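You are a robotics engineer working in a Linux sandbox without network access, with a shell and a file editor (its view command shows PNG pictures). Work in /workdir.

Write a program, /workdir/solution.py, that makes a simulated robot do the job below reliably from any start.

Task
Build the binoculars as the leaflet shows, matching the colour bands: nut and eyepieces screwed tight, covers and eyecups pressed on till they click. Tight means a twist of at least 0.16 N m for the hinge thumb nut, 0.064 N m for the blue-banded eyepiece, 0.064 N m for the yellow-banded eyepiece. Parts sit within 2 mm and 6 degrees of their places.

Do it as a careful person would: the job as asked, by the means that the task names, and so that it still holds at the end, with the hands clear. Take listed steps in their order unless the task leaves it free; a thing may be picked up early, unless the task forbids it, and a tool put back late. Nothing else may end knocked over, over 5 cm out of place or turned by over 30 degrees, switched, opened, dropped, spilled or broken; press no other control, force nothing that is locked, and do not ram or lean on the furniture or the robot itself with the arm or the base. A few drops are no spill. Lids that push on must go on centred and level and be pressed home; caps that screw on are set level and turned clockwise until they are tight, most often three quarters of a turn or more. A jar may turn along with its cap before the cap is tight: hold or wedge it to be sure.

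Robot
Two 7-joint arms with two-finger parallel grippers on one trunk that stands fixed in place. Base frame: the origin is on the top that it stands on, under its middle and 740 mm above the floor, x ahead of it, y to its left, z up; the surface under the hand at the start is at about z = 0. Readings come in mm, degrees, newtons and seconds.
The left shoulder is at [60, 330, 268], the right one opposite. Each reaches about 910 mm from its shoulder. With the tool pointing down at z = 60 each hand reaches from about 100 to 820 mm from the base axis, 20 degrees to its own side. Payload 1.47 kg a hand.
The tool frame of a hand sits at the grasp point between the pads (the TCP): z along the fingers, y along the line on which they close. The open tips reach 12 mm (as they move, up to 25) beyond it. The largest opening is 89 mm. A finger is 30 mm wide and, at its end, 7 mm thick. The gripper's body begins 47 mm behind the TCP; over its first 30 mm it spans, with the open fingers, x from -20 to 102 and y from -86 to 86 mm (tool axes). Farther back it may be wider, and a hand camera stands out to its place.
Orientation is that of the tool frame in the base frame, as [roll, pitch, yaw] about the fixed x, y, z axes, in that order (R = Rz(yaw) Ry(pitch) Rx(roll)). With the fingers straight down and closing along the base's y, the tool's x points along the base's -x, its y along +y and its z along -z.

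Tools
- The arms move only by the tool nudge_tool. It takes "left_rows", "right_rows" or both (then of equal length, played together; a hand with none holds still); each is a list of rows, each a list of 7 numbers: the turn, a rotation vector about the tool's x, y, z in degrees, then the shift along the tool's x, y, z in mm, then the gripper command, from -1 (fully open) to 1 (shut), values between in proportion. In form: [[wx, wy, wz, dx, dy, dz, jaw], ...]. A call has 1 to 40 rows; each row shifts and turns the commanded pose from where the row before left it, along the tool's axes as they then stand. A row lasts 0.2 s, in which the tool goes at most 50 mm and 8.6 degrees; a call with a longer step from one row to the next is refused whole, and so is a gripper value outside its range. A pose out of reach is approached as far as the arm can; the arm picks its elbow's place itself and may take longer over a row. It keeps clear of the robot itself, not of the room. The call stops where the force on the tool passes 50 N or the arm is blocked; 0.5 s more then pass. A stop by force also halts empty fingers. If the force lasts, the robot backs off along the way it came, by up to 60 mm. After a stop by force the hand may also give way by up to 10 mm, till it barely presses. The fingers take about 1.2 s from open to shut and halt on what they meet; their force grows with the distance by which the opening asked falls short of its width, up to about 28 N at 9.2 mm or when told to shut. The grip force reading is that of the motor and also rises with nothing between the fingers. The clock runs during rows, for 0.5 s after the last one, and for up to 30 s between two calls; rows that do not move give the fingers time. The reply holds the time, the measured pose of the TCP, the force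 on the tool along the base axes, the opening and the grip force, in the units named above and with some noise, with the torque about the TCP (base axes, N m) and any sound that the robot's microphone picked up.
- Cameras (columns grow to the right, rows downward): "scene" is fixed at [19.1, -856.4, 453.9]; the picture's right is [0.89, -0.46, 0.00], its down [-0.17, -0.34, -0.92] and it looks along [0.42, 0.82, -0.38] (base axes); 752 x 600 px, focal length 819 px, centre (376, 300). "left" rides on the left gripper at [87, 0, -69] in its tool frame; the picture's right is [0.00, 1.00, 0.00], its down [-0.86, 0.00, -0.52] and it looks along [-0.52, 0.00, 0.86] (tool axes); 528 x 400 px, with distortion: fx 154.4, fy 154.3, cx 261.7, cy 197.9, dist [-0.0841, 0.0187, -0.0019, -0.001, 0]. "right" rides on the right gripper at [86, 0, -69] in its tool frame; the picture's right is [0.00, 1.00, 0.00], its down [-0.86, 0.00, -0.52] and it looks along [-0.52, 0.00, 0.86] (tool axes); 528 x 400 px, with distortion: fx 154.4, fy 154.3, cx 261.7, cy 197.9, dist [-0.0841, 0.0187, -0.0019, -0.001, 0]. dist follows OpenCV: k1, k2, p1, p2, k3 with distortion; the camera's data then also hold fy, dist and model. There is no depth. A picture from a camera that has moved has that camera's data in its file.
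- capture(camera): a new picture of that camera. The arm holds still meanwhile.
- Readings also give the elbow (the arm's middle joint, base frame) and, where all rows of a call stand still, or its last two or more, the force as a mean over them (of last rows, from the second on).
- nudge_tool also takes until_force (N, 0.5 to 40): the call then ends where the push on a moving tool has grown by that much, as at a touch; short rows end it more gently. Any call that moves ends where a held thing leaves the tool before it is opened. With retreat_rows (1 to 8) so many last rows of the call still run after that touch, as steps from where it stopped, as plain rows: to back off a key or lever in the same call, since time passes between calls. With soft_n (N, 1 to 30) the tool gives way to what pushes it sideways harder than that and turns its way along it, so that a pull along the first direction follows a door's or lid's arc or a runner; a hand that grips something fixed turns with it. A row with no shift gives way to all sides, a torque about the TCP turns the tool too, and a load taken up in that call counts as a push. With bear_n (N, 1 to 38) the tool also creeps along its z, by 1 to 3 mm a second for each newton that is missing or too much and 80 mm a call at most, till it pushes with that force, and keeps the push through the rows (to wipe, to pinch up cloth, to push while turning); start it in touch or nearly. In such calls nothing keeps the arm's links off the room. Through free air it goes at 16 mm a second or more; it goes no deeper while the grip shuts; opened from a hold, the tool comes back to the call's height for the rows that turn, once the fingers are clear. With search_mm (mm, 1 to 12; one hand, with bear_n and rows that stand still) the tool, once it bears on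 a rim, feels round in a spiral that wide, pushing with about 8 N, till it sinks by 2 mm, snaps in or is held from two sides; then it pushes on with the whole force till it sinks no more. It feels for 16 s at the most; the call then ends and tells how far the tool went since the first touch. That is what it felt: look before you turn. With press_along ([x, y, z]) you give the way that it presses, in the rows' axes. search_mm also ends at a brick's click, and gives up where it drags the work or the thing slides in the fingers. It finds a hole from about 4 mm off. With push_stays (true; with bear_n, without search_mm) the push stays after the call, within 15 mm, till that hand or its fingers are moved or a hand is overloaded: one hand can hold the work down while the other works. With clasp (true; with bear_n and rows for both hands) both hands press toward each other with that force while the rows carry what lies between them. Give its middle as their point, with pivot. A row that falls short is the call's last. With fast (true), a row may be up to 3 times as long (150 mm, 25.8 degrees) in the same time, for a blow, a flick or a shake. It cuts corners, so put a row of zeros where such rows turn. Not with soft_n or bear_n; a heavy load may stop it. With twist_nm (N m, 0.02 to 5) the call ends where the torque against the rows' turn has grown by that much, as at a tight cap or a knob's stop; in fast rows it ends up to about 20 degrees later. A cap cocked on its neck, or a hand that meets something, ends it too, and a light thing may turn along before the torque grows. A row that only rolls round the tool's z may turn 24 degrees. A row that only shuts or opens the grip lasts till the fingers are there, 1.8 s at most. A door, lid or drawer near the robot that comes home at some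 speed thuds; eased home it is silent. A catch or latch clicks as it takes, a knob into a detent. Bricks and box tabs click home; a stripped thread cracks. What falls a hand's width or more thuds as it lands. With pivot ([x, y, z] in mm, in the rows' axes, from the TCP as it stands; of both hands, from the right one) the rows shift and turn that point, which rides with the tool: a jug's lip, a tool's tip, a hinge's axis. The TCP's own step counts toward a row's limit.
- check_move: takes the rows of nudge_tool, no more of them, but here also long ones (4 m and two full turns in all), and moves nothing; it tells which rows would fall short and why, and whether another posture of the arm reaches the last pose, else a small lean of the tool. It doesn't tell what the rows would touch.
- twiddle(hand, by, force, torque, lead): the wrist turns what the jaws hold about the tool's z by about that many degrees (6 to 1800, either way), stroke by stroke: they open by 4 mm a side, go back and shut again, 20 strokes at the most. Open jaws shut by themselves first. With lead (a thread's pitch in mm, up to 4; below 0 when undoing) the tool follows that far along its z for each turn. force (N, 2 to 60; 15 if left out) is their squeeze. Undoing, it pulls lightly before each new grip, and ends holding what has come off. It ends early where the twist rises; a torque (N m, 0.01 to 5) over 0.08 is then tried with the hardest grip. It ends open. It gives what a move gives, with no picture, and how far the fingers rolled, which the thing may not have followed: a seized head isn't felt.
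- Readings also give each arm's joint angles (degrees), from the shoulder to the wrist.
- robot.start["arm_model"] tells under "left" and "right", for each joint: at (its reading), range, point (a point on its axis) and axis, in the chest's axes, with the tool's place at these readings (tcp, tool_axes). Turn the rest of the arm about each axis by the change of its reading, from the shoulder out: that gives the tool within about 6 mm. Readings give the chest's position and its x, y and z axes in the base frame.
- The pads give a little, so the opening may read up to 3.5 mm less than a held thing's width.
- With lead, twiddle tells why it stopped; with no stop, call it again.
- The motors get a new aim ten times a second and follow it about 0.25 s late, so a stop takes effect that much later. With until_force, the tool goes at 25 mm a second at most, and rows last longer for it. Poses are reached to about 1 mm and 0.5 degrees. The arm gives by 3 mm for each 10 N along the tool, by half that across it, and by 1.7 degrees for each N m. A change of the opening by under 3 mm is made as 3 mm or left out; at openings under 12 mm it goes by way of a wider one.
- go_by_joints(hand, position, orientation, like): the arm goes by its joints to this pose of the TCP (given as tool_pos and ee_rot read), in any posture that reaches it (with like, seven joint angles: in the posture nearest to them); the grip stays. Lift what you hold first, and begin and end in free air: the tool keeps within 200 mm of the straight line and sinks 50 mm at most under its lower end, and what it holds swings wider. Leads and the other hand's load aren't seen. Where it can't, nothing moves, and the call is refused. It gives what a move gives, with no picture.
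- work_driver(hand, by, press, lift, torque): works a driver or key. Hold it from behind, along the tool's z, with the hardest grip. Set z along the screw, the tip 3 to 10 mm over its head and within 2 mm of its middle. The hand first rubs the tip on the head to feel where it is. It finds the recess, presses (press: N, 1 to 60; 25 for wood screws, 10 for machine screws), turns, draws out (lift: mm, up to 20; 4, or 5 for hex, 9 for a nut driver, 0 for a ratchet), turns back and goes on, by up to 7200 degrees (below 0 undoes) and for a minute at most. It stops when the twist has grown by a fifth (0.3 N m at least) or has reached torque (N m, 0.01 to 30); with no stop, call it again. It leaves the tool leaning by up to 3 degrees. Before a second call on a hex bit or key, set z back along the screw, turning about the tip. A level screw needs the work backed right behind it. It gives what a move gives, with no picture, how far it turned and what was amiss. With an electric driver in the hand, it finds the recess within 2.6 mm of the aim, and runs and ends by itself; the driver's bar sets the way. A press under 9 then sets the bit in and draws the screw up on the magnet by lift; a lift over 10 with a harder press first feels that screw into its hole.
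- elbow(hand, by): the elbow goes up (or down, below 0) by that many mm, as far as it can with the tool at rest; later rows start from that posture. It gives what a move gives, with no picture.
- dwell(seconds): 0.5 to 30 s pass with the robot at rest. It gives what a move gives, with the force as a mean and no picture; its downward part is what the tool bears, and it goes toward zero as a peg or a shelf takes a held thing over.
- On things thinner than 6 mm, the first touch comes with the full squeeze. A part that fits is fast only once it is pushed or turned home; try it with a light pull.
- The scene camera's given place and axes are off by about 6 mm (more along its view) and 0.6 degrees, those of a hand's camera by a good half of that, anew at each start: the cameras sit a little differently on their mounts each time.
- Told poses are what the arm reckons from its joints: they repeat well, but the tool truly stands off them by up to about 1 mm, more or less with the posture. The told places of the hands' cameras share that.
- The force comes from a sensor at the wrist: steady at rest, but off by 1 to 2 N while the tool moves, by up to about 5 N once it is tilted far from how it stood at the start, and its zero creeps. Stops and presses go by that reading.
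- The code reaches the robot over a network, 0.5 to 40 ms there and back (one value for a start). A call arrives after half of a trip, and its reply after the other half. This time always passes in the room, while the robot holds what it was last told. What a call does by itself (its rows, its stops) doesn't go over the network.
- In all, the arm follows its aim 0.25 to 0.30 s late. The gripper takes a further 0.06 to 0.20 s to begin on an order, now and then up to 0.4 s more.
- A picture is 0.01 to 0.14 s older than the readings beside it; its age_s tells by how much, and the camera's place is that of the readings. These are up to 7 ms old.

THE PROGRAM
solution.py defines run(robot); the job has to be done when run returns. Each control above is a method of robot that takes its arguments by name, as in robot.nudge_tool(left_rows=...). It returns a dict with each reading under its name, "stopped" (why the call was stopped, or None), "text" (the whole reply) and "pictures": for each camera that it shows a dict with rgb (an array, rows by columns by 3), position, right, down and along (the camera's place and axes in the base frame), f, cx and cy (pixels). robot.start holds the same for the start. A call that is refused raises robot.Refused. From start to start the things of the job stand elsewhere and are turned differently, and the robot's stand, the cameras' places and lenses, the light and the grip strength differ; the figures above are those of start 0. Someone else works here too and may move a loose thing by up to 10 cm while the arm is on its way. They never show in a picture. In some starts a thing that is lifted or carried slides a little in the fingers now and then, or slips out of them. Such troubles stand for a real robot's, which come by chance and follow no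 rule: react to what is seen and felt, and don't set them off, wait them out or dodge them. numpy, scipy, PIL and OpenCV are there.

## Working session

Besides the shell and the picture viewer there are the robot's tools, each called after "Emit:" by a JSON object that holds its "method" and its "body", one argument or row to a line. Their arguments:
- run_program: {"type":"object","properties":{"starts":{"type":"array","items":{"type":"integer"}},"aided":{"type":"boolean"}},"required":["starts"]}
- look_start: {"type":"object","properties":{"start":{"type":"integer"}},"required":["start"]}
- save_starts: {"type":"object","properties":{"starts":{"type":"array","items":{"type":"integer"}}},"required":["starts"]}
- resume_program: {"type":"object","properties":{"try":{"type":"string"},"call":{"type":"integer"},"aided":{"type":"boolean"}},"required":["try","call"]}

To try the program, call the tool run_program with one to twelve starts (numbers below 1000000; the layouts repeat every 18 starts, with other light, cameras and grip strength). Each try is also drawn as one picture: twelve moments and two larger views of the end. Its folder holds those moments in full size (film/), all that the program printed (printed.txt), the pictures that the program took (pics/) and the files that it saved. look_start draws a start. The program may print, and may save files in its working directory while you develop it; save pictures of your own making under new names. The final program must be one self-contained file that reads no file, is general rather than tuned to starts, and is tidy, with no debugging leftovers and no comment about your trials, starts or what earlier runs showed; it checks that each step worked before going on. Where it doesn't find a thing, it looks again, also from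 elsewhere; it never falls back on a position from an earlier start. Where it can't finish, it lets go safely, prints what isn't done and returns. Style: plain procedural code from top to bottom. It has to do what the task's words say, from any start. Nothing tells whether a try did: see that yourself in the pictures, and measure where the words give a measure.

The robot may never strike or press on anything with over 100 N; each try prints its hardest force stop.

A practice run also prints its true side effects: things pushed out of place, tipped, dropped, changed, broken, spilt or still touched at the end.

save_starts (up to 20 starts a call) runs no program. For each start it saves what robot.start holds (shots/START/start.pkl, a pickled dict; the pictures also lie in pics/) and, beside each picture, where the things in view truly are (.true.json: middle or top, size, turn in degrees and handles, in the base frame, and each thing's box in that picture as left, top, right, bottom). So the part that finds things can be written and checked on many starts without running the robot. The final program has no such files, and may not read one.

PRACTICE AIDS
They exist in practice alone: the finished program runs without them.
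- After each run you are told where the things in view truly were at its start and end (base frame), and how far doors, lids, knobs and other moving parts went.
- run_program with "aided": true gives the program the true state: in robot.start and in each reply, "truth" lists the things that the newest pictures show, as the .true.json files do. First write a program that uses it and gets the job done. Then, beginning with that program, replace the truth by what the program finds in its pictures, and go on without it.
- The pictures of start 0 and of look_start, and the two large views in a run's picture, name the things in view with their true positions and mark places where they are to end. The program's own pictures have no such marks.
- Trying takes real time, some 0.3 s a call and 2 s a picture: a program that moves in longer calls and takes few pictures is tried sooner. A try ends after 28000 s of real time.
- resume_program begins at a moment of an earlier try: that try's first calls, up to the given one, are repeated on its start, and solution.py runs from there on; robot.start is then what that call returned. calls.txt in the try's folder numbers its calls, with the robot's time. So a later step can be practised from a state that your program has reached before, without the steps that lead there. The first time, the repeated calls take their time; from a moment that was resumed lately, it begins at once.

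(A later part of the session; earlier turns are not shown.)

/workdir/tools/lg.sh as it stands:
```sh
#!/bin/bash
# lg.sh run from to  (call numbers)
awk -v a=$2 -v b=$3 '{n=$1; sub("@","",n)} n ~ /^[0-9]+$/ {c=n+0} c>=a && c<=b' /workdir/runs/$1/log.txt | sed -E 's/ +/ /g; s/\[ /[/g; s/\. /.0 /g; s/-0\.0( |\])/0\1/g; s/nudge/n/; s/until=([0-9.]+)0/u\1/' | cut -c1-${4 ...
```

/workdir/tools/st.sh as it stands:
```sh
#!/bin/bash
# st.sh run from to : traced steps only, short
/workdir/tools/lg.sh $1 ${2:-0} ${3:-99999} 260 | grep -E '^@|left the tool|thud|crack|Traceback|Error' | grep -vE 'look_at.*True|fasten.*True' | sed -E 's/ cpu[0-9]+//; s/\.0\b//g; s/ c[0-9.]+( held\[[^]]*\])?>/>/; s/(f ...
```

```bash
cd /workdir; tools/lg.sh 036_start309 175 226 200 | grep -v "^ *truth" | head -70
```

```text
@175 382s take <right seat mounted prism [410.5 -132.7] 164 spec[90.0 0.0 0.0 10.5 -6.0 ] c0.3 held[6.4 -0.1 34.1]> -> True cpu0
 177 383s r n3 [412.4 -126.9 49.1] [-106.4 -0.1 -0.2] F [-0.3 0.1 -0.6] M [-0.02, -0.04, 0.0] gap 42.0 
 178 390s r n30 [313.0 79.6 147.5] [90.4 0.1 -0.2] F [-0.1 0.2 -0.1] M [-0.04, -0.01, 0.0] gap 42.0 q [26 9 33 122 -6 51 -27] 
 180 392s r n6 u4.0 [314.5 79.9 126.7] [90.5 0.1 -0.2] F [-0.4 0.1 -0.2] M [-0.02, -0.05, 0.0] gap 42.0 
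 181 395s r n34 u2.5 [314.5 79.8 116.9] [90.4 0.2 -0.2] F [-0.2 1.3 -0.5] M [-0.02, -0.01, 0.01] gap 42.0 STOP stopped in row 12 (right hand): the force on the tool changed by as mu
 182 396s r n4 [314.4 79.8 120.0 ] [89.9 -0.4 0.1] F [-0.1 1.1 -0.5] M [0.0, -0.01, 0.01] gap 42.0 
 183 401s r n27 u2.5 [315.0 79.8 99.5] [89.9 -0.4 0.1] F [-0.4 0.5 0.4] M [-0.02, -0.01, -0.01] gap 42.0 STOP stopped in row 23 (right hand): the force on the tool changed by as mu
 184 402s r n4 [314.9 80.0 102.4] [90.4 0.1 0.3] F [-0.6 0.2 -0.2] M [-0.03, -0.08, 0.0] gap 42.0 
 185 404s r n10 u2.5 [314.8 81.0 99.1] [90.4 0.2 -0.2] F [-0.3 0.2 0.2] M [-0.06, -0.02, 0.01] gap 42.0 STOP stopped in row 6 (right hand): the force on the tool changed by as muc
 186 406s r n4 [314.0 80.6 101.8] [89.9 0 0.2] F [0.9 1.0 -0.6] M [-0.06, 0.0, 0.01] gap 42.0 
 187 407s r n9 u2.5 [314.2 80.7 99.3] [89.9 0 0.3] F [0.0 0.5 0.2] M [-0.05, -0.03, 0.01] gap 42.0 STOP stopped in row 5 (right hand): the force on the tool changed by as muc
 188 408s r n4 [313.4 80.0 102.0 ] [90.4 0.2 -0.2] F [0.1 1.6 -0.2] M [-0.04, 0.01, 0.02] gap 42.0 
 189 410s r n9 u2.5 [313.4 79.9 99.1] [90.4 0.2 -0.2] F [0.0 0.2 0.7] M [0.0, -0.01, 0.0] gap 42.0 STOP stopped in row 5 (right hand): the force on the tool changed by as muc
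 190 411s r n4 [313.6 79.6 101.3] [90.1 -0.1 0.1] F [-0.1 2.9 -0.5] M [0.04, -0.03, 0.04] gap 42.0 
 191 413s r n9 u2.5 [313.9 79.6 99.4] [90.0 -0.2 0.1] F [0.0 1.4 0.6] M [0.04, -0.01, 0.03] gap 42.0 STOP stopped in row 5 (right hand): the force on the tool changed by as muc
 192 414s r n4 [313.6 79.6 101.2] [90.2 0.2 0.1] F [0.2 3.7 -1.5] M [0.06, -0.01, -0.01] gap 42.0 
 193 416s r n9 u2.5 [314.0 79.6 99.6] [90.2 0.2 0.1] F [0.1 3.8 -1.9] M [0.1, 0.01, -0.01] gap 42.0 STOP stopped in row 4 (right hand): the force on the tool changed by as muc
 194 417s r n4 [315.1 79.7 102.2] [90.2 0 0.1] F [-2.3 3.7 0.4] M [0.06, 0.06, -0.07] gap 42.0 
 195 419s r n10 u2.5 [315.7 79.7 99.3] [90.2 -0.1 0.1] F [-2.3 2.2 0.8] M [0.06, 0.07, -0.06] gap 42.0 STOP stopped in row 6 (right hand): the force on the tool changed by as muc
 196 420s r n4 [316.4 79.8 101.4] [90.2 -0.3 0.1] F [-2.0 1.1 -1.0 ] M [-0.03, 0.09, 0.0] gap 42.0 
 197 421s r n9 u2.5 [315.7 80.3 99.8] [90.2 -0.2 0.0 ] F [-1.6 0.8 -0.5] M [-0.06, 0.03, 0.0] gap 42.0 STOP stopped in row 4 (right hand): the force on the tool changed by as muc
 198 423s r n4 [316.0 81.1 103.1] [90.1 -0.3 0.0 ] F [-1.3 -0.8 -0.7] M [-0.07, 0.04, -0.02] gap 42.0 
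 199 424s r n10 u2.5 [315.5 81.2 99.2] [90.1 -0.2 -0.1] F [-0.7 0.3 0.1] M [-0.04, -0.03, -0.01] gap 42.0 STOP stopped in row 6 (right hand): the force on the tool changed by as muc
 200 426s r n4 [314.1 81.6 101.6] [90.1 0.3 -0.4] F [0.6 -1.0 -0.3] M [-0.06, -0.03, 0.0] gap 42.0 
 201 427s r n9 u2.5 [314.3 81.5 98.9] [90.1 0.4 -0.4] F [0.2 -0.3 0.0 ] M [-0.03, 0.01, -0.02] gap 42.0 STOP stopped in row 5 (right hand): the force on the tool changed by as muc
 202 429s r n4 [313.1 81.4 101.7] [90.1 -0.1 0.0 ] F [2.0 0.5 -1.1] M [-0.03, -0.1, 0.01] gap 42.0 
 203 430s r n9 u2.5 [313.2 81.2 99.2] [90.1 -0.1 0.1] F [0.9 0.1 0.4] M [-0.02, -0.09, -0.01] gap 42.0 STOP stopped in row 5 (right hand): the force on the tool changed by as muc
 204 432s r n4 [312.8 80.6 101.3] [90.1 0 -0.1] F [2.2 0.9 -1.4] M [-0.01, -0.17, 0.01] gap 42.0 
 205 433s r n9 u2.5 [313.0 80.7 99.2] [90.1 -0.1 0.0 ] F [1.2 0.3 0.0 ] M [-0.02, -0.12, 0.0] gap 42.0 STOP stopped in row 6 (right hand): the force on the tool changed by as muc
 206 435s r n4 [311.8 79.4 102.5] [90.2 0.2 0.0 ] F [1.9 3.7 -1.8] M [0.05, -0.11, -0.03] gap 42.0 
 207 436s r n10 u2.5 [312.1 79.5 101.1] [90.1 -0.1 0.1] F [0.9 1.4 -0.2] M [-0.01, -0.06, 0.0] gap 42.0 STOP stopped in row 3 (right hand): the force on the tool changed by as muc
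 208 437s r n4 [312.5 78.2 104.8] [90.2 0.4 0.1] F [-0.2 3.5 -1.4] M [0.06, 0.03, 0.01] gap 42.0 
 209 439s r n12 u2.5 [312.9 78.7 103.1] [90.2 0.7 0.0 ] F [0.0 3.3 -1.0 ] M [0.04, -0.01, 0.0] gap 42.0 STOP stopped in row 5 (right hand): the force on the tool changed by as muc
 210 440s r n4 [313.8 78.8 105.7] [90.3 0.1 0.2] F [-0.3 5.5 -2.0 ] M [0.17, 0.01, 0.02] gap 42.0 
 211 441s r n13 u2.5 [313.7 79.1 105.6] [90.5 0.1 -0.1] F [-0.2 4.9 -1.5] M [0.09, 0.0, 0.02] gap 42.0 STOP stopped in row 4 (right hand): the force on the tool changed by as muc
 212 443s r n4 [316.2 78.3 108.1] [90.1 -0.3 0.4] F [-1.6 3.5 0.0 ] M [0.11, 0.0, 0.02] gap 42.0 
 213 444s r n16 u2.5 [315.4 78.5 104.9] [90.1 0.1 0.3] F [-0.9 4.4 -1.9] M [0.13, 0.01, 0.01] gap 42.0 STOP stopped in row 6 (right hand): the force on the tool changed by as muc
 214 446s r n4 [315.6 78.6 107.6] [89.8 -0.7 0.0 ] F [-0.2 3.4 -1.8] M [0.08, 0.04, 0.08] gap 42.0 
@214 446s feel_in <right seat mounted prism [410.5 -132.7] 164 spec[90.0 0.0 0.0 10.5 -6.0 ] c0.3 held[6.4 -0.1 34.1]> [314.3 79.9 96.9] [90.1 0 0.0 ] 26.00 -> False cpu0
 216 447s r n3 [316.4 77.7 122.1] [89.6 -0.7 0.0 ] F [-0.2 0.9 -3.8] M [0.11, -0.01, 0.03] gap 42.0 
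 217 450s r n12 [415.1 -124.8 99.7] [30.3 0.1 -0.5] F [0.2 1.3 0.0 ] M [-0.02, -0.03, -0.02] gap 42.0 q [12 1 18 140 -1 40 1] 
 218 451s r n14 u4.0 [415.0 -124.9 99.4] [30.3 0 -0.5] F [-0.3 0.3 -0.5] M [-0.02, 0.01, 0.0] gap 42.0 STOP stopped in row 2 (right hand): the force on the tool changed by as muc
 220 454s r n12 [452.5 -379.4 96.4] [-7.2 0.1 -0.1] F [0.0 0.4 -0.1] M [-0.07, 0.02, 0.0] gap 42.0 q [-6 -2 -1 143 0 39 0] 
 221 458s r n13 u4.0 [454.1 -379.2 45.0 ] [-7.2 0 0.0 ] F [0.1 0.3 -0.1] M [-0.04, 0.02, 0.0] gap 42.0 
 222 461s r n19 u2.5 [454.3 -379.4 36.1] [-7.2 0.1 0.0 ] F [-0.2 0.4 0.6] M [-0.03, -0.02, 0.0] gap 42.0 STOP stopped in row 13 (right hand): the force on the tool changed by as mu
 224 462s r n1 [454.3 -379.4 36.0 ] [-7.2 0.1 0.0 ] F [-0.2 0.2 0.1] M [-0.03, -0.02, 0.0] gap 53.9 
 225 463s r n5 [454.4 -379.3 91.6] [-7.2 0.1 0.0 ] F [-0.2 0.3 0.0 ] M [-0.05, -0.01, 0.0] gap 53.9 
@225 463s put_down <right seat mounted prism [460.0 -380.] -97 spec[90.0 0.0 0.0 10.5 -6.0 ] c0.3 held[6.4 -0.1 34.1]> [-1.2 35.8 63.0 ] -> True cpu0
@226 463s choose_grip mounted prism [-1.2 35.8 63.0 ] [1] -> <right seat mounted prism [460.0 -380.] -97 spec[90.0 0.0 0.0 10.5 6.0 ] c0.3> cpu0
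```

```bash
cd /workdir; tools/lg.sh 036_start309 165 226 200 | grep "truth"; cat tools/slides.py; python3 tools/slides.py 036 | tail -40
```

```text
 truth look_at mounted prism [411.0, -133.0, 10.0] -16.0 0 in tool [0.8 -2.1 96.0 ]
 truth take mounted prism [411.0, -133.0, 10.0] -16.0 0 in tool [6.1 -0.7 51.3]
 truth seat_in_hand mounted prism [411.0, -133.0, 10.0] -16.0 0 in tool [6.6 -0.1 23.9]
 truth feel_in mounted prism [314.0, 85.0, 122.0] -180.0 1 in tool [5.3 0.9 25.5]
 truth let_go mounted prism [460.0, -381.0, 10.0] 83.0 1 in tool [5.8 0.9 26.1]
import sys,glob,re,numpy as np
for d in sorted(glob.glob(f'/workdir/runs/{sys.argv[1]}_*')):
    print('==',d[-12:]); last=None; call=0
    for l in open(d+'/log.txt'):
        m=re.match(r'\s+(\d+) (\d+)s',l)
        if m: call=int(m[1])
        if 'left the tool' in l: print('  OUT',call,l[12:60].strip(),last and last[0],re.findall(r'STOP(.*)',l)[0][:20],re.findall('heard.*',l))
        m=re.match(r'\s+truth (\S+) (.*?) \[(.*?)\] (\S+) (\S+) in tool \[(.*)\]',l)
        if m:
            v=np.array(m[6].split(),float)
            if m[1]=='seat_in_hand': last=(m[2],v,m[5])
            elif m[1] not in('take','look_at') and last and (np.linalg.norm(v-last[1])>1.6 or (m[1]=='feel_in' and int(m[5])>1)): print('  slide',call,m[1],m[2][:22],np.round(v-last[1],1),'tilt',last[2],m[5],'' if m[2]==last[0] else '(other)')
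== 036_start313
  slide 115 let_go hinge collar [-2.4  1.   0.3] tilt 0 1 
  slide 132 feel_in hinge collar [-0.9 -1.6  0.1] tilt 0 0 
  slide 156 feel_in red hinge ring [-2.  -0.3 -0.2] tilt 0 1 
  slide 159 let_go red hinge ring [-1.6  0.2  0. ] tilt 0 0 
  slide 176 feel_in hinge thumb nut [2.1 0.7 0. ] tilt 0 0 
  slide 226 let_go hinge thumb nut [2.3 1.9 0.3] tilt 0 0 
  slide 292 feel_in mounted prism [-1.1 -1.4  0.1] tilt 0 0 
  slide 468 let_go blue-banded prism cove [-0.7 -0.4 -1.5] tilt 90 0 
  slide 545 feel_in yellow-banded prism co [-0.5 -1.6  0.4] tilt 0 0 
  slide 619 let_go blue-banded eyepiece [-0.9  1.7  1. ] tilt 2 0 
  slide 682 let_go yellow-banded eyepiece [-1.2  1.8  0.6] tilt 0 0 
  slide 766 let_go rubber eyecup [-1.5  0.2 -1.3] tilt 0 0 
  slide 797 feel_in rubber eyecup [-0.2 -0.1 -1.6] tilt 0 0 
== 036_start314
  slide 190 let_go hinge thumb nut [0.2 0.2 1.7] tilt 0 0 
  OUT 563 27s r nudge4 [215.9 144.1 162.5] [41.1 -0.1  0.1 blue-banded prism cover  stopped in row 4 (r []
  OUT 1304 179s r nudge4 [214.2 137.3 146.6] [41.  -0.  -0. yellow-banded eyepiece  stopped in row 3 (r []
== 036_start319
  OUT 378 7s r nudge4 [314.2  92.6 162.8] [41.1 -0.   0. ] blue-banded prism cover  stopped in row 4 (r []
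  slide 778 let_go rubber eyecup [-1.7  0.6 -1.4] tilt 0 0 
== 036_start320
  slide 179 feel_in hinge thumb nut [-0.1 -0.2 -1.9] tilt 0 0 
  slide 343 feel_in bare prism [-0.2  0.7  2. ] tilt 0 1 
  slide 384 let_go bare prism [0.3 0.4 1.6] tilt 0 0 
  slide 742 let_go yellow-banded eyepiece [-1.6 -0.3 -0.9] tilt 0 0 
== 036_start321
  slide 66 feel_in hinge collar [-2.6  0.3  0.5] tilt 0 0 
  slide 69 let_go hinge collar [-3.1 -0.5  0.2] tilt 0 0 
  slide 86 feel_in red hinge ring [-0.6  2.  -0.1] tilt 0 0 
  slide 89 let_go red hinge ring [ 0.4  1.9 -0.1] tilt 0 0 
  slide 181 feel_in mounted prism [-0.6  2.2 -0.6] tilt 0 0 
  slide 184 let_go mounted prism [-0.9  1.9 -0.3] tilt 0 0 
== 036_start322
== 036_start323
  OUT 704 81s l nudge4 [302.7  17.3 214.6] [-90.    0.1 rubber eyecup  stopped in row 4 (l []
  OUT 725 14s l nudge4 [308.3 102.3 161. ] [-138.9   -0.2 rubber eyecup  stopped in row 4 (l ['heard: pop']
  OUT 736 32s l nudge2 [316.4   3.  134.7] [-41.3   0.   - rubber eyecup  stopped in row 2 (l []
  OUT 749 50s l nudge4 [314.    8.  151.8] [-41.3   0.5  - rubber eyecup  stopped in row 4 (l []
  OUT 760 64s l nudge4 [304.7  14.3 242.2] [-89.9  -0.1  - rubber eyecup  stopped in row 4 (l ['heard: thud']
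```

```bash
cd /workdir; tools/st.sh 036_start321 180 470 130 | head -40; grep -c SHORT runs/036_start321/log.txt
```

```text
@184 402s feel_in -> True
@187 404s do_step mounted prism [-1.2 35.8 63 ] 89 -> True
@188 404s choose <right move mounted prism [190.4 61.3] 143 spec[0 0 -12 10 0.]>
@199 421s take -> False
@201 428s get_clear right -> None
@233 485s take_stock [14] -> None
@236 517s choose <right seat mounted prism [595.1 -560.7] 1 spec[90 0 0 10.5 6 ]>
@240 524s choose <right seat mounted prism [575.7 -559.6] 1 spec[270 0 0 10.5 6 ]>
@243 532s look_at -> False
@245 540s get_clear right -> None
@277 601s take_stock [14] -> None
@277 601s choose None
@309 687s take_stock [14] -> None
@309 687s choose None
@341 772s take_stock [14] -> None
@344 806s choose <right seat mounted prism [602.1 -559.7] -3 spec[90 0 0 10.5 6 ]>
@355 824s take -> False
@357 832s get_clear right -> None
@389 891s take_stock [14] -> None
@389 891s choose None
@421 974s take_stock [14] -> None
@421 974s choose None
@455 1065s take_stock [14] -> None
@458 1097s choose <right seat mounted prism [651.1 -558.8] -2 spec[270 0 0 10.5 -6 ]>
@464 1107s choose <right seat mounted prism [628.4 -547.9] -0 spec[90 0 0 10.5 -6 ]>
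@467 1114s look_at -> False
@467 1114s do_step mounted prism [-1.2 -35.8 63 ] 89 -> False
0
```

```bash
cd /workdir; tools/lg.sh 036_start323 690 763 170 | grep -v "^ *truth" | sed -E 's/ M \[[^]]*\]//; s/STOP stopped in row [0-9]+ \([a-z ]*\):/STOP/'
```

```text
 691 1267s l n3 [305.3 14.0 185.2] [-90.0 0 -0.3] F [0.8 0.5 2.1] gap 24.4 
 692 1268s l n2 u4.0 [304.7 14.7 187.4] [-90.0 -0.3 0.2] F [0.6 0.1 0.2] gap 24.4 
 693 1269s l n11 u2.5 [304.7 14.1 185.1] [-90.0 -0.3 0.1] F [0.4 0.3 0.8] gap 24.4 STOP the force on the tool changed 
@693 1269s touch_top left [304.9 14.0 159.0 ] (90 -90) 24 -> 1.20 cpu0
 694 1270s l n2 [305.0 13.7 185.0 ] [-90.0 -0.2 0.2] F [-0.2 1.1 4.3] gap 24.4 
 695 1271s l n2 [305.2 13.8 185.0 ] [-90.0 -0.1 0.2] F [-0.9 1.3 7.7] gap 24.4 
 696 1272s l n2 [305.0 13.7 185.1] [-90.0 -0.1 0.3] F [-0.9 2.5 11.1] gap 24.4 
 697 1273s l n2 [305.2 13.8 184.9] [-90.0 0 0.3] F [-1.5 2.9 14.5] gap 24.8 
 698 1274s l n2 [305.1 13.7 184.9] [-90.0 0 0.4] F [-1.7 3.2 16.2] gap 24.8 
 699 1276s l n2 [305.2 14.0 184.7] [-90.0 0.2 0.2] F [-1.7 3.1 19.3] gap 24.8 
 700 1277s l n2 [305.3 14.2 184.6] [-90.0 0.3 0.2] F [-2.6 3.0 22.6] gap 25.2 
 701 1278s l n2 [304.6 13.6 183.8] [-90.1 0.4 0.4] F [-2.8 3.2 25.1] gap 25.6 
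 702 1279s l n2 [304.6 13.9 182.6] [-90.1 0.5 0.3] F [-2.3 1.7 25.5] gap 25.2 heard: snap
 703 1280s l n3 [303.8 14.5 182.6] [-90.1 0.5 0.4] F [0.5 -2.3 14.0 ] gap 24.4 
@703 1280s push left 40 3 -> None cpu0
 704 1281s l n4 [302.7 17.3 214.6] [-90.0 0.1 0.3] F [0.4 0.0 0.3] gap 24.0 STOP the held thing left the tool; the com
 705 1283s l n5 [303.6 14.7 228.0 ] [-90.0 0.6 0.5] F [0.7 0.3 0.1] gap 24.0 
@705 1283s press_home left eyecup [-11.0 -36.0 141.] 3 -> None cpu0
@705 1283s fasten <left seat eyecup [414.1 90.1] 0 spec[45 0 0 4 0] c1.4 held[-0.4 -0.1 29.6]> [-11.0 -36.0 141.] 0.00 3 -> True cpu0
@705 1283s do_step eyecup [-11.0 -36.0 141.] 146 -> True cpu1
 706 1284s l n1 [303.8 14.7 227.3] [-90.0 0.6 0.5] F [0.4 0.0 -0.1] gap 45.2 
 708 1286s l n9 [315.7 96.0 196.1] [-139.1 0.1 0.1] F [0.5 -0.1 0.3] gap 45.2 q [42 -22 0 144 0 58 -97] 
 709 1291s l n19 u4.0 [316.0 96.0 139.1] [-139.1 0.1 0.1] F [0.4 0.0 -0.1] gap 45.2 
 710 1293s l n11 u2.5 [316.0 95.8 132.9] [-139.1 0.1 0.1] F [0.3 0.4 0.6] gap 45.2 STOP the force on the tool changed b
@710 1293s touch_top left [315.9 96.0 111.2] (41.00 221.00) 45 -> -1.60 cpu0
 711 1294s l n2 [316.1 95.7 132.8] [-139.1 0.1 0.1] F [-1.1 1.5 4.5] gap 45.2 
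 712 1295s l n2 [316.2 95.7 132.7] [-139.1 0.1 0.1] F [-2.0 0.7 8.1] gap 45.6 
 713 1297s l n2 [316.5 95.0 130.1] [-139.1 -0.1 0.3] F [1.0 -0.6 5.4] gap 55.2 
 714 1298s l n2 [317.1 94.9 132.8] [-139.0 0 0.3] F [-3.0 2.4 16.7] gap 42.8 
 715 1299s l n2 [317.0 94.9 132.7] [-139.0 -0.1 0.4] F [-1.9 2.7 19.4] gap 42.8 
 716 1300s l n2 [317.0 94.8 132.5] [-139.0 -0.1 0.4] F [-2.8 3.5 23.3] gap 43.2 
 717 1301s l n2 [317.0 94.9 132.4] [-139.0 -0.1 0.4] F [-4.1 3.3 27.2] gap 44.0 
 718 1302s l n2 [316.5 95.1 132.1] [-139.0 -0.1 0.6] F [-3.0 3.5 28.8] gap 44.0 
 719 1304s l n2 [316.4 95.3 130.1] [-139.0 0 0.6] F [-2.9 4.1 31.6] gap 52.8 
 720 1305s l n2 [316.1 95.4 131.0 ] [-139.0 0 0.8] F [-4.0 3.5 35.4] gap 48.4 
 721 1307s l n2 [315.8 95.6 130.6] [-139.0 -0.2 1.1] F [-2.6 4.1 37.2] gap 49.6 
 722 1309s l n2 [315.6 95.7 127.4] [-138.9 -0.2 1.1] F [-3.3 4.5 35.4] gap 58.8 
 723 1310s l n2 [315.7 96.0 131.4] [-138.9 -0.2 1.1] F [-4.1 3.2 44.2] gap 46.8 
 724 1312s l n3 [313.8 97.8 132.5] [-138.9 -0.1 1.0 ] F [1.6 -1.6 21.3] gap 43.6 
@724 1312s push left 40 4 -> None cpu0
 725 1314s l n4 [308.3 102.3 161.0 ] [-138.9 -0.2 0.0 ] F [0.6 0.1 -0.4] gap 45.2 STOP the held thing left the tool; t
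 726 1315s l n5 [313.8 98.3 177.3] [-138.9 -0.2 1.2] F [0.4 0.2 -0.3] gap 45.2 
@726 1315s press_home left blue cover [0.0 46.0 59.2] 4 -> None cpu0
 727 1316s l n1 [314.2 98.0 177.4] [-138.9 -0.2 1.2] F [0.4 0.2 -0.2] gap 45.2 
 729 1320s l n15 [315.3 3.1 196.3] [-41.0 -0.2 0.1] F [0.7 0.0 0.1] gap 44.8 q [32 -9 19 131 3 57 8] 
 730 1324s l n19 u4.0 [315.5 4.0 139.3] [-41.1 -0.2 0.1] F [0.6 0.2 0.0 ] gap 44.8 
 731 1326s l n11 u2.5 [315.9 3.7 134.0 ] [-41.1 -0.2 0.1] F [0.2 0.3 0.6] gap 45.2 STOP the force on the tool changed b
@731 1326s touch_top left [315.9 4.0 111.2] (-41.00 -221.00) 45 -> -0.50 cpu0
 732 1327s l n2 [316.0 3.6 133.8] [-41.1 -0.2 0.1] F [-0.7 1.2 4.1] gap 45.2 
 733 1328s l n2 [316.1 3.5 133.6] [-41.1 -0.1 0.1] F [-1.6 1.3 7.9] gap 45.2 
 734 1329s l n2 [315.7 3.3 133.7] [-41.1 0 0.2] F [-1.3 2.7 11.3] gap 46.0 
 735 1330s l n2 [315.9 3.3 130.9] [-41.2 0.1 0.0 ] F [-0.5 0.6 10.7] gap 54.0 
 736 1332s l n2 [316.4 3.0 134.7] [-41.3 0.0 -0.2] F [-0.5 0.9 4.2] gap 39.2 STOP the held thing left the tool; the comm
 737 1333s l n2 [318.2 3.1 134.7] [-40.9 0.2 0.1] F [0.8 2.1 9.0 ] gap 36.0 
 738 1334s l n2 [317.5 2.2 133.2] [-41.3 0.2 -0.1] F [-1.2 1.7 9.6] gap 45.6 
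 739 1336s l n2 [317.7 2.5 130.8] [-41.1 0.4 -0.1] F [0.2 -0.4 7.4] gap 54.8 
 740 1338s l n2 [318.9 2.5 134.5] [-41.0 0.3 0.0 ] F [0.0 3.6 17.7] gap 37.6 
 741 1339s l n2 [318.6 2.1 133.0 ] [-41.1 0.6 0.1] F [-1.5 4.5 19.1] gap 43.6 
 742 1340s l n2 [318.6 2.4 132.9] [-41.1 0.7 0.0 ] F [-1.3 3.5 21.8] gap 44.0 
 743 1341s l n2 [318.3 3.0 131.7] [-41.1 0.7 0.0 ] F [-2.9 4.8 24.4] gap 44.4 heard: snap
 744 1342s l n2 [318.3 2.8 130.3] [-41.1 0.7 -0.2] F [-0.3 3.5 25.1] gap 49.6 
 745 1344s l n2 [318.2 2.6 131.8] [-41.0 0.6 0.0 ] F [-0.7 3.9 26.5] gap 44.4 
 746 1346s l n2 [318.3 2.5 125.8] [-41.3 1.0 -0.2] F [-0.5 0.6 25.0 ] gap 61.6 
 747 1348s l n2 [318.7 2.6 131.5] [-41.3 1.0 -0.2] F [-3.2 5.5 38.1] gap 44.4 
 748 1350s l n3 [318.2 3.6 130.3] [-41.3 1.0 -0.5] F [3.1 -4.2 13.8] gap 48.8 
@748 1350s push left 40 4 -> None cpu0
 749 1350s l n4 [314.0 8.0 151.8] [-41.3 0.5 -0.3] F [0.4 0.1 0.0 ] gap 44.8 STOP the held thing left the tool; the c
 750 1352s l n5 [318.0 3.7 174.9] [-41.3 0.9 -0.5] F [0.3 0.3 0.1] gap 44.8 
@750 1352s press_home left yellow cover [0.0 -46.0 59.2] 4 -> None cpu0
 751 1354s l n1 [317.9 3.3 175.2] [-41.3 1.0 -0.6] F [-0.4 -1.3 1.2] gap 33.2 
 753 1356s l n9 [305.9 79.0 210.5] [-90.6 1.1 0.4] F [-4.9 -11.4 14.9] gap 32.0 q [36 -23 9 142 4 59 -49] heard: pop, pop
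@753 1356s touch_top left [304.9 86.0 159.0 ] (90 -90) 24 -> 26.60 cpu0
 754 1358s l n4 [305.3 85.3 242.5] [-90.1 0.1 0.0 ] F [0.5 0.1 0.0 ] gap 28.8 
 755 1360s l n5 [305.4 79.0 255.8] [-90.6 1.1 0.3] F [0.5 0.1 0.0 ] gap 28.8 
@755 1360s press_home left eyecup [-11 36 141] 4 -> None cpu0
 756 1360s l n1 [305.4 79.0 255.4] [-90.6 1.1 0.3] F [0.5 0.1 0.0 ] gap 28.8 
 758 1362s l n4 [306.0 12.8 200.0 ] [-89.9 0.2 0.0 ] F [-0.3 0.0 3.6] gap 28.8 
 759 1363s l n4 u4.0 [305.2 12.0 199.2] [-89.9 0.2 0.0 ] F [-0.4 -0.3 3.4] gap 25.2 STOP the force on the tool changed 
@759 1363s touch_top left [304.9 14.0 159.0 ] (90 -90) 24 -> 15.30 cpu0
 760 1364s l n4 [304.7 14.3 242.2] [-89.9 -0.1 -0.1] F [0.6 0.2 -0.3] gap 24.0 STOP the held thing left the tool; the c
 761 1366s l n6 [305.4 11.9 244.6] [-89.9 0.3 0.0 ] F [0.2 0.4 0.1] gap 24.0 
@761 1366s press_home left eyecup [-11 -36 141] 4 -> None cpu0
 763 1372s l n24 [249.9 659.6 321.0 ] [60.0 0.2 -0.1] F [0.6 0.1 -0.2] gap 23.6 q [-24 -23 -29 121 -11 79 10] 
```

```bash
cd /workdir; for d in runs/036_*; do echo "== $d"; grep -E "heard|^@.*do_step .*(cover|eyecup|eyepiece)" $d/log.txt | sed -E 's/^@([0-9]+).*do_step ([a-z]+ ?[a-z]*).*-> (True|False).*/|\2 \3|/; s/^ *([0-9]+) .* F \[ *([-0-9.]+) +([-0-9.]+) +([-0-9.]+) *\].*heard: (.*)/\1:\5(\4)/' | tr '\n' ' '; echo; done
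```

```text
== runs/036_start306
354:snap(12.4) |blue cover True| 401:snap(14.9) |yellow cover True| |blue eyepiece True| |yellow eyepiece True| 662:snap(13.9) |eyecup  True| 724:pop, snap(16.7) 725:snap(20.1) |eyecup  True| 
== runs/036_start307
325:snap(3.) |blue cover True| 375:snap(15.7) |yellow cover True| |blue eyepiece True| |yellow eyepiece True| 638:snap(21.2) |eyecup  True| 694:snap(22.4) |eyecup  True| 
== runs/036_start309

== runs/036_start310
373:snap(16.) |blue cover True| 489:snap(2.9) |yellow cover True| |blue eyepiece True| |yellow eyepiece True| 820:snap(17.7) |eyecup  True| 863:snap(24.4) |eyecup  True| 
== runs/036_start312
495:snap(3.4) |blue cover True| 553:snap(3.8) |yellow cover True| |blue eyepiece True| |yellow eyepiece True| 823:snap(13.8) |eyecup  True| 863:snap(21.4) |eyecup  True| 
== runs/036_start313
506:snap(3.) |blue cover True| 561:snap(2.4) |yellow cover True| |blue eyepiece True| |yellow eyepiece True| 779:snap(17.5) |eyecup  True| 818:snap(15.1) |eyecup  True| 
== runs/036_start314
561:snap(15.) |blue cover True| 646:snap(2.4) |yellow cover True| |blue eyepiece True| 761:pop(-0.3) |yellow eyepiece False| 
== runs/036_start319
376:snap(23.8) |blue cover True| 425:snap(17.6) |yellow cover True| |blue eyepiece True| |yellow eyepiece True| 722:snap(25.9) |eyecup  True| 791:snap(16.2) |eyecup  True| 
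== runs/036_start320
577:snap(18.6) |blue cover True| 627:snap(16.9) |yellow cover True| |blue eyepiece True| |yellow eyepiece True| 854:snap(17.4) |eyecup  True| 893:snap, pop(20.3) 894:snap(21.9) |eyecup  True| 
== runs/036_start321

== runs/036_start322
385:snap(17.1) |blue cover True| 442:snap(3.7) |yellow cover True| |blue eyepiece True| |yellow eyepiece False| 
== runs/036_start323
294:snap(17.2) |blue cover True| 411:snap(3.7) |yellow cover True| |blue eyepiece True| 557:pop(2.9) |yellow eyepiece True| 661:snap(16.9) |eyecup  True| 702:snap(25.5) |eyecup  True| 725:pop(-0.4) 743:snap(24.4) 753:pop, pop(14.9) 760:thud(-0.3) 
```

View /workdir/runs/036_start323/film.png

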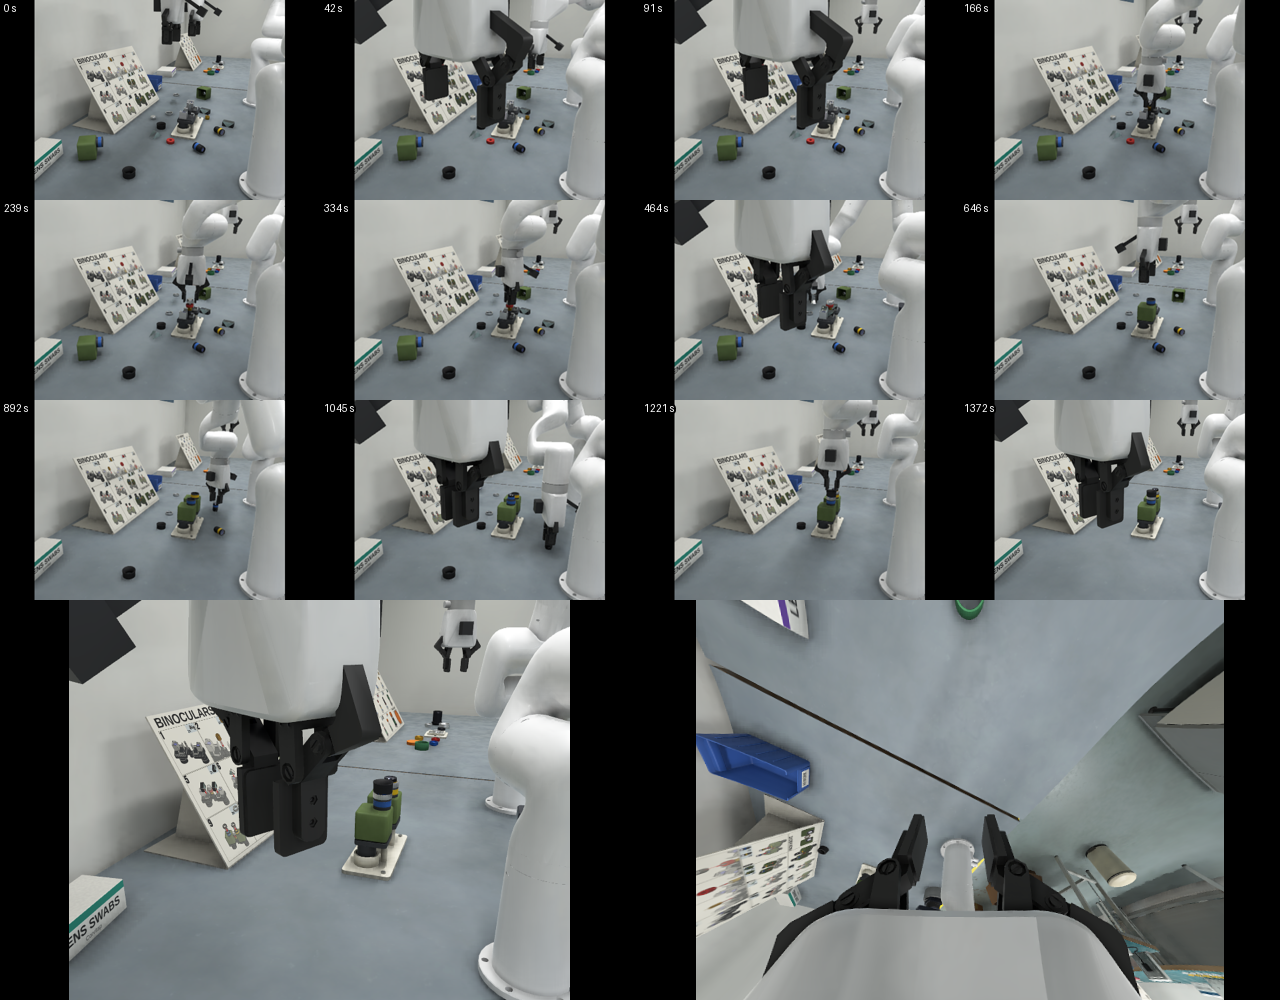

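```bash
cd /workdir; F='s/STOP stopped in row [0-9]+ \([a-z ]*\):(.{22}).*(heard.*)/STOP\1 \2/; s/STOP stopped in row [0-9]+ \([a-z ]*\):/STOP/; s/<[^>]*>//'; tools/lg.sh 036_start323 540 585 260 | sed -E "$F" | cut -c1-150
```

```text
 540 1030s r n1 [252.1 -658.4 319.5] [-59.8 0 -0.2] F [-0.5 -1.3 -0.4] M [0.2, -0.08, -0.01] gap 35.6 
 541 1038s r n37 [160.1 160.3 121.4] [-161.7 0.2 0.1] F [-0.4 -1.2 -0.1] M [0.17, -0.07, -0.02] gap 35.6 q [32 20 50 118 -20 50 -106] 
 truth look_at yellow-banded eyepiece [160.0, 160.0, 18.0] -108.0 0 in tool [-0.2 -0.1 103.4]
@542 1038s look_at  -> True cpu1
 looked 
 543 1040s r n3 [159.8 160.0 86.4] [-161.2 0.1 0.0 ] F [-1.1 -0.8 0.1] M [0.13, -0.17, -0.02] gap 35.6 
 544 1040s r n1 u4.0 [160.3 160.0 78.9] [-161.2 0.1 0.0 ] F [-1.0 -1.3 0.3] M [0.21, -0.16, -0.02] gap 35.6 
 truth take yellow-banded eyepiece [160.0, 160.0, 18.0] -108.0 0 in tool [0.2 0.1 60.9]
 measured 
 546 1042s r n4 u4.0 [160.7 160.9 66.8] [-161.7 0.1 0.0 ] F [-0.6 -1.2 0.1] M [0.18, -0.1, -0.02] gap 35.6 
 547 1044s r n7 u4.0 [161.1 160.8 46.4] [-161.7 0.1 0.0 ] F [-0.6 -1.1 0.2] M [0.18, -0.1, -0.01] gap 35.6 
 548 1045s r n1 [161.1 160.8 46.5] [-161.7 0.1 0.0 ] F [-0.7 -1.3 0.4] M [0.21, -0.11, -0.02] gap 23.6 
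 truth seat_in_hand yellow-banded eyepiece [160.0, 160.0, 18.0] -108.0 0 in tool [1.2 -0.4 28.5]
@549 1045s take  -> True cpu0
 551 1047s r n3 [161.0 161.3 62.2] [-161.7 0.1 0.0 ] F [-0.7 -1.1 -0.4] M [0.2, -0.11, -0.03] gap 23.6 
 552 1050s r n12 [305.4 14.4 190.3] [-160.1 -0.3 -0.1] F [-0.5 -0.9 0.2] M [0.14, -0.09, -0.02] gap 23.6 q [8 -9 45 131 8 56 -152] 
 truth feel_in yellow-banded eyepiece [305.0, 14.0, 162.0] -106.0 0 in tool [0.7 -0.3 28.3]
 554 1051s r n3 u4.0 [305.7 14.7 180.0 ] [-160.1 -0.3 -0.1] F [-0.9 -1.2 -0.3] M [0.19, -0.14, -0.02] gap 23.6 
 555 1054s r n15 u2.5 [305.6 14.2 169.8] [-160.0 -0.4 0 ] F [-1.3 -1.3 0.5] M [0.13, -0.17, -0.01] gap 23.6 STOP the force on the tool changed by as m
@555 1054s feel_in  [305.8 14.5 169.5] [-160.3 0 0 ] 6.00 -> True cpu0
 556 1065s r n40 twist=0.05 [305.9 14.3 166.3] [39.7 -0.1 0.3] F [-2.1 -5.3 1.0 ] M [0.11, -0.05, 0.0] gap 23.6 
 557 1073s r n34 twist=0.05 [305.9 15.1 163.7] [-96.3 -0.2 -0.1] F [-1.1 -0.5 2.9] M [0.08, -0.12, -0.01] gap 23.6 heard: pop
 558 1074s r n1 [305.9 15.2 162.5] [-96.4 -0.2 -0.1] F [-0.8 -1.2 -0.1] M [0.19, -0.14, -0.01] gap 32.4 
 559 1077s r n13 [306.2 15.1 162.6] [175.2 0 0.0 ] F [-0.6 -1.4 -0.1] M [0.22, -0.11, -0.02] gap 32.4 q [9 -6 45 133 5 51 -125] 
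 560 1078s r n1 [305.9 15.1 162.4] [175.0 -0.1 0.0 ] F [-0.8 -1.4 -0.3] M [0.21, -0.15, -0.01] gap 32.4 
 561 1079s r n1 [306.3 14.0 162.6] [175.0 -0.1 0.0 ] F [-0.5 -1.0 -0.1] M [0.17, -0.11, -0.01] gap 23.6 
 562 1088s r n40 twist=0.05 [305.4 14.8 158.6] [15.1 -0.2 0.2] F [-3.0 -0.5 0.4] M [0.32, 0.04, -0.02] gap 23.6 
 563 1094s r n28 twist=0.05 [305.8 14.5 157.4] [-48.7 -0.3 0.0 ] F [-1.6 -0.4 0.3] M [0.17, -0.09, -0.07] gap 23.6 STOP the torque grew by the amount 
 564 1094s r n1 [306.0 14.5 157.3] [-50.2 -0.3 0.1] F [-0.3 -1.3 0.4] M [0.24, -0.11, -0.02] gap 23.6 
 565 1095s r n1 [306.0 14.7 157.3] [-52.1 -0.3 0.1] F [-0.6 -0.8 -0.2] M [0.27, -0.1, 0.03] gap 23.6 
 566 1096s r n1 [306.0 14.7 157.3] [-54.1 -0.4 0.2] F [-0.5 -1.2 0.3] M [0.22, -0.08, 0.05] gap 23.6 
 567 1097s r n1 [306.0 14.7 157.2] [-56.1 -0.3 0.2] F [-0.6 -0.7 -0.3] M [0.11, -0.14, 0.05] gap 23.6 
 568 1097s r n1 [305.9 14.8 157.1] [-58.1 -0.3 0.2] F [-0.5 -1.1 -0.1] M [0.16, -0.15, 0.07] gap 23.6 
 569 1098s r n1 [305.9 14.8 157.1] [-60.2 -0.3 0.2] F [-0.7 -0.7 0.2] M [0.13, -0.13, 0.08] gap 23.6 
 570 1099s r n1 [305.9 14.8 157.0 ] [-62.1 -0.3 0.1] F [-0.9 -0.8 0.4] M [0.17, -0.12, 0.08] gap 23.6 
 571 1100s r n1 [305.9 14.8 157.0 ] [-64.1 -0.3 0.1] F [-1.0 -1.0 0.2] M [0.21, -0.16, 0.08] gap 23.6 
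 572 1100s r n1 [305.9 14.9 156.9] [-66.1 -0.2 0.1] F [-0.6 -1.1 0.1] M [0.18, -0.14, 0.08] gap 23.6 
 573 1101s r n1 [305.7 15.0 156.9] [-68.0 -0.2 0.1] F [-0.8 -1.4 0.2] M [0.22, -0.12, 0.09] gap 23.6 
@573 1101s screw_tight  -0.02 -> True cpu0
 truth let_go yellow-banded eyepiece [306.0, 14.0, 129.0] 75.0 1 in tool [1.1 0.1 27.9]
 575 1102s r n1 [305.7 14.7 157.4] [-68.5 -0.2 0.1] F [-0.8 -1.3 -0.3] M [0.21, -0.12, -0.02] gap 35.6 
 576 1104s r n5 [305.8 14.5 212.3] [-68.6 -0.2 0.2] F [-0.5 -1.5 0.3] M [0.22, -0.12, -0.02] gap 35.6 
 577 1105s r n1 [305.8 14.5 212.2] [-68.6 -0.2 0.1] F [-0.7 -1.2 0.2] M [0.19, -0.13, -0.02] gap 13.6 
 579 1107s r n4 [304.8 14.5 171.8] [-59.9 -0.2 -0.2] F [-1.2 -1.2 1.4] M [0.16, -0.19, -0.02] gap 13.6 
 580 1108s r n2 u4.0 [304.5 14.2 175.8] [-59.9 -0.1 -0.2] F [-0.7 -1.0 -0.3] M [0.16, -0.11, -0.02] gap 13.6 
 581 1109s r n11 u2.5 [304.8 14.4 171.9] [-59.9 -0.2 -0.2] F [-0.7 -1.1 0.9] M [0.15, -0.12, -0.01] gap 13.6 STOP the force on the tool changed by as 
@581 1109s touch_top right [304.9 14.2 146.1] range(0, 360, 30) 14 -> 0.93 cpu0
 582 1111s r n4 [305.1 14.2 217.3] [-59.9 -0.2 -0.1] F [-0.9 -1.0 0.0 ] M [0.17, -0.16, -0.03] gap 13.6 
@582 1111s fasten  [-11.0 -36.0 123.] -0.02 2 -> True cpu0
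@582 1111s do_step yellow eyepiece [-11.0 -36.0 123.] 129 -> True cpu4
 584 1117s r n25 [247.3 -659.1 321.2] [-60.0 0.2 0.3] F [-0.7 -1.2 0.0 ] M [0.19, -0.11, -0.02] gap 13.6 q [-74 -20 11 121 4 78 -4] 
@585 1117s choose_grip dioptre ring [-11.0 36.0 129.] [0] ->  cpu1
```

```bash
cd /workdir; tools/st.sh 036_start314 690 900 130 | head -40; F='s/STOP stopped in row [0-9]+ \([a-z ]*\):(.{22}).*(heard.*)/STOP\1 \2/; s/STOP stopped in row [0-9]+ \([a-z ]*\):/STOP/; s/<[^>]*>//'; tools/lg.sh 036_start314 750 770 260 | sed -E "$F" | cut -c1-150
```

```text
@692 1255s put_down -> True
@696 1268s choose <left seat blue eyepiece [160 -160.] -169 spec[90 0 0 22 0]>
@706 1284s take -> True
@712 1296s feel_in -> True
@724 1342s screw_tight -> True
@732 1350s touch_top left [205.1 136 145.8] range(0, 360, 30) 14 -> -0.11
@733 1352s do_step blue eyepiece [-11 36 123.] 129 -> True
@734 1352s choose <left turn yellow eyepiece [292.7 -82.2] 298 spec[0 -30 0 2.6 9 ]>
@744 1366s take -> True
@768 1397s put_down -> True
@773 1412s choose <left seat yellow eyepiece [300 -280.] -128 spec[0 0 0 22 0]>
@784 1431s take -> True
@789 1441s feel_in -> False
@796 1456s put_down -> True
@797 1456s choose <left seat yellow eyepiece [160 -100.] -77 spec[60 0 0 22 0]>
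@807 1467s take -> True
@812 1474s feel_in -> False
@819 1489s put_down -> True
@820 1489s choose <left seat yellow eyepiece [160 -100.] -137 spec[120 0 0 22 0]>
@830 1501s take -> True
@835 1508s feel_in -> False
@842 1523s put_down -> True
@843 1523s choose <left seat yellow eyepiece [160 -100.] 163 spec[180 0 0 22 0]>
@853 1534s take -> True
@858 1541s feel_in -> False
@865 1556s put_down -> True
@866 1556s choose <left seat yellow eyepiece [160 -100.] 103 spec[240 0 0 22 0]>
@876 1568s take -> True
@881 1575s feel_in -> False
@888 1590s put_down -> True
@889 1590s choose <left seat yellow eyepiece [160 -100.] 43 spec[300 0 0 22 0]>
@899 1602s take -> True
 750 1375s l n3 [155.0 -141.0 88.5] [-78.3 60.3 -0.2] F [0.6 -0.1 -0.4] M [-0.11, 0.04, -0.08] gap 24.1 
 751 1377s l n6 [155.5 -180.1 92.7] [-79.4 59.9 0.0 ] F [0.3 -0.2 -0.4] M [-0.09, 0.03, -0.06] gap 24.1 
 752 1378s l n13 u4.0 [155.0 -180.2 92.8] [-79.3 60.3 0.0 ] F [0.0 -0.2 -0.5] M [-0.12, 0.01, -0.01] gap 24.1 STOP the arm was blocked (forearm on som
 SHORT left row 5, 6, 7, 8 (row 5: the arm would meet the robot's body; short by 5.0 mm and 9.0 degrees; no clear posture reaches the last pose from h
 755 1380s l n8 [157.4 -182.6 93.1] [-79.2 60.2 -0.1] F [0.2 -0.2 -0.4] M [-0.1, 0.02, -0.03] gap 24.1 q [85 31 -6 150 -2 -61 4] STOP the arm was bloc
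 757 1382s l n10 [157.4 -181.9 92.1] [-79.3 59.8 -0.3] F [0.1 -0.2 -0.2] M [-0.08, 0.02, -0.03] gap 24.1 q [84 31 -6 150 -2 -60 4] STOP the arm was bl
 759 1383s l n8 [158.9 -181.8 90.3] [-78.9 59.3 -0.4] F [0.3 -0.1 -0.6] M [-0.12, 0.02, -0.05] gap 24.1 q [84 31 -6 150 -2 -60 4] STOP the arm was blo
 761 1385s l n10 [178.0 -205.4 96.8] [-82.2 59.9 0.1] F [0.1 0.1 -0.3] M [-0.12, 0.02, -0.03] gap 24.1 q [80 32 -7 144 -11 -56 5] STOP the arm was blo
 763 1388s l n10 [284.4 -266.6 88.1] [-38.9 59.6 0.1] F [0.3 -0.3 -0.7] M [-0.11, -0.01, -0.06] gap 24.1 q [107 49 -21 110 69 -34 -18] 
 764 1391s l n13 u4.0 [283.3 -267.5 39.8] [-38.9 59.5 0.1] F [0.3 -0.2 -0.3] M [-0.09, 0.02, -0.07] gap 24.1 
 765 1394s l n19 u2.5 [283.5 -267.8 30.2] [-38.7 59.8 0.0 ] F [0.4 -0.3 0.4] M [-0.1, 0.0, -0.05] gap 24.1 STOP the force on the tool changed by as mu
 truth let_go yellow-banded eyepiece [299.0, -280.0, 18.0] 141.0 0 in tool [-0.6 -0.2 23.2]
 767 1395s l n1 [283.4 -267.8 30.1] [-38.8 59.8 0.0 ] F [0.4 -0.5 -0.2] M [-0.07, 0.03, -0.04] gap 35.6 
 768 1397s l n5 [283.9 -267.6 85.1] [-38.8 59.7 0.0 ] F [0.4 -0.1 -0.4] M [-0.12, 0.0, -0.09] gap 35.6 
@768 1397s put_down  [-11.0 -36.0 123.] -> True cpu3
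 770 1406s l n40 [290.5 645.2 273.7] [55.3 3.2 -0.3] F [0.4 0.6 0.0 ] M [-0.1, 0.09, 0.0] gap 35.6 q [-113 28 82 99 151 -76 -150] 
```

```bash
cd /workdir; tools/lg.sh 036_start314 744 763 300 | sed -E 's/ F \[[^]]*\] M \[[^]]*\]//' | cut -c1-230 | head -14; grep -n "blocked" runs/036_*/log.txt | cut -c1-30,150-260 | awk -F: '{print $1}' | uniq -c; grep -h -m3 "blocked" runs/036_start314/calls.txt | cut -c1-300; ls runs/036_start314 | grep -v view | head -30
```

```text
@744 1366s take <left turn yellow eyepiece [292.9 -82.3] 299 spec[0.0 -30.0 0.0 2.6 9.0 ] c0.4 held[-15.6 -0.2 32.1]> -> True cpu0
 746 1368s l n2 [299.0 -92.5 46.9] [-61.2 -30.0 -0.4] gap 24.1 
 747 1372s l n17 [156.1 -140.4 91.2] [-78.3 59.9 -0.1] gap 24.1 q [86 30 -8 157 -1 -66 4] 
 748 1374s l n13 u4.0 [155.0 -141.3 74.0 ] [-78.2 60.3 -0.2] gap 24.1 STOP stopped in row 8 (left hand): the arm was blocked (forearm on somethin
 750 1375s l n3 [155.0 -141.0 88.5] [-78.3 60.3 -0.2] gap 24.1 
 751 1377s l n6 [155.5 -180.1 92.7] [-79.4 59.9 0.0 ] gap 24.1 
 752 1378s l n13 u4.0 [155.0 -180.2 92.8] [-79.3 60.3 0.0 ] gap 24.1 STOP stopped in row 3 (left hand): the arm was blocked (forearm on somethin
 SHORT left row 5, 6, 7, 8 (row 5: the arm would meet the robot's body; short by 5.0 mm and 9.0 degrees; no clear posture reaches the last pose from here; it does with the tool turned by [11.0, 3.0, 9.0] degrees 
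 755 1380s l n8 [157.4 -182.6 93.1] [-79.2 60.2 -0.1] gap 24.1 q [85 31 -6 150 -2 -61 4] STOP stopped in row 3 (left hand): the arm was blocked (forearm on somethin
 757 1382s l n10 [157.4 -181.9 92.1] [-79.3 59.8 -0.3] gap 24.1 q [84 31 -6 150 -2 -60 4] STOP stopped in row 3 (left hand): the arm was blocked (forearm on somethin
 759 1383s l n8 [158.9 -181.8 90.3] [-78.9 59.3 -0.4] gap 24.1 q [84 31 -6 150 -2 -60 4] STOP stopped in row 3 (left hand): the arm was blocked (forearm on somethin
 761 1385s l n10 [178.0 -205.4 96.8] [-82.2 59.9 0.1] gap 24.1 q [80 32 -7 144 -11 -56 5] STOP stopped in row 4 (left hand): the arm was blocked (forearm on somethin heard: pop
 763 1388s l n10 [284.4 -266.6 88.1] [-38.9 59.6 0.1] gap 24.1 q [107 49 -21 110 69 -34 -18] 
      6 runs/036_start314/log.txt
calls.txt
film
film.png
log.txt
pics
printed.txt
solution.py
state0053.pk
state0081.pk
state0102.pk
state0126.pk
state0199.pk
state0227.pk
state0247.pk
state0315.pk
state0335.pk
state0355.pk
state0478.pk
state0501.pk
state0521.pk
state0564.pk
state0595.pk
state0616.pk
state0648.pk
state0670.pk
state0692.pk
state0733.pk
state0768.pk
state0796.pk
state0819.pk
```

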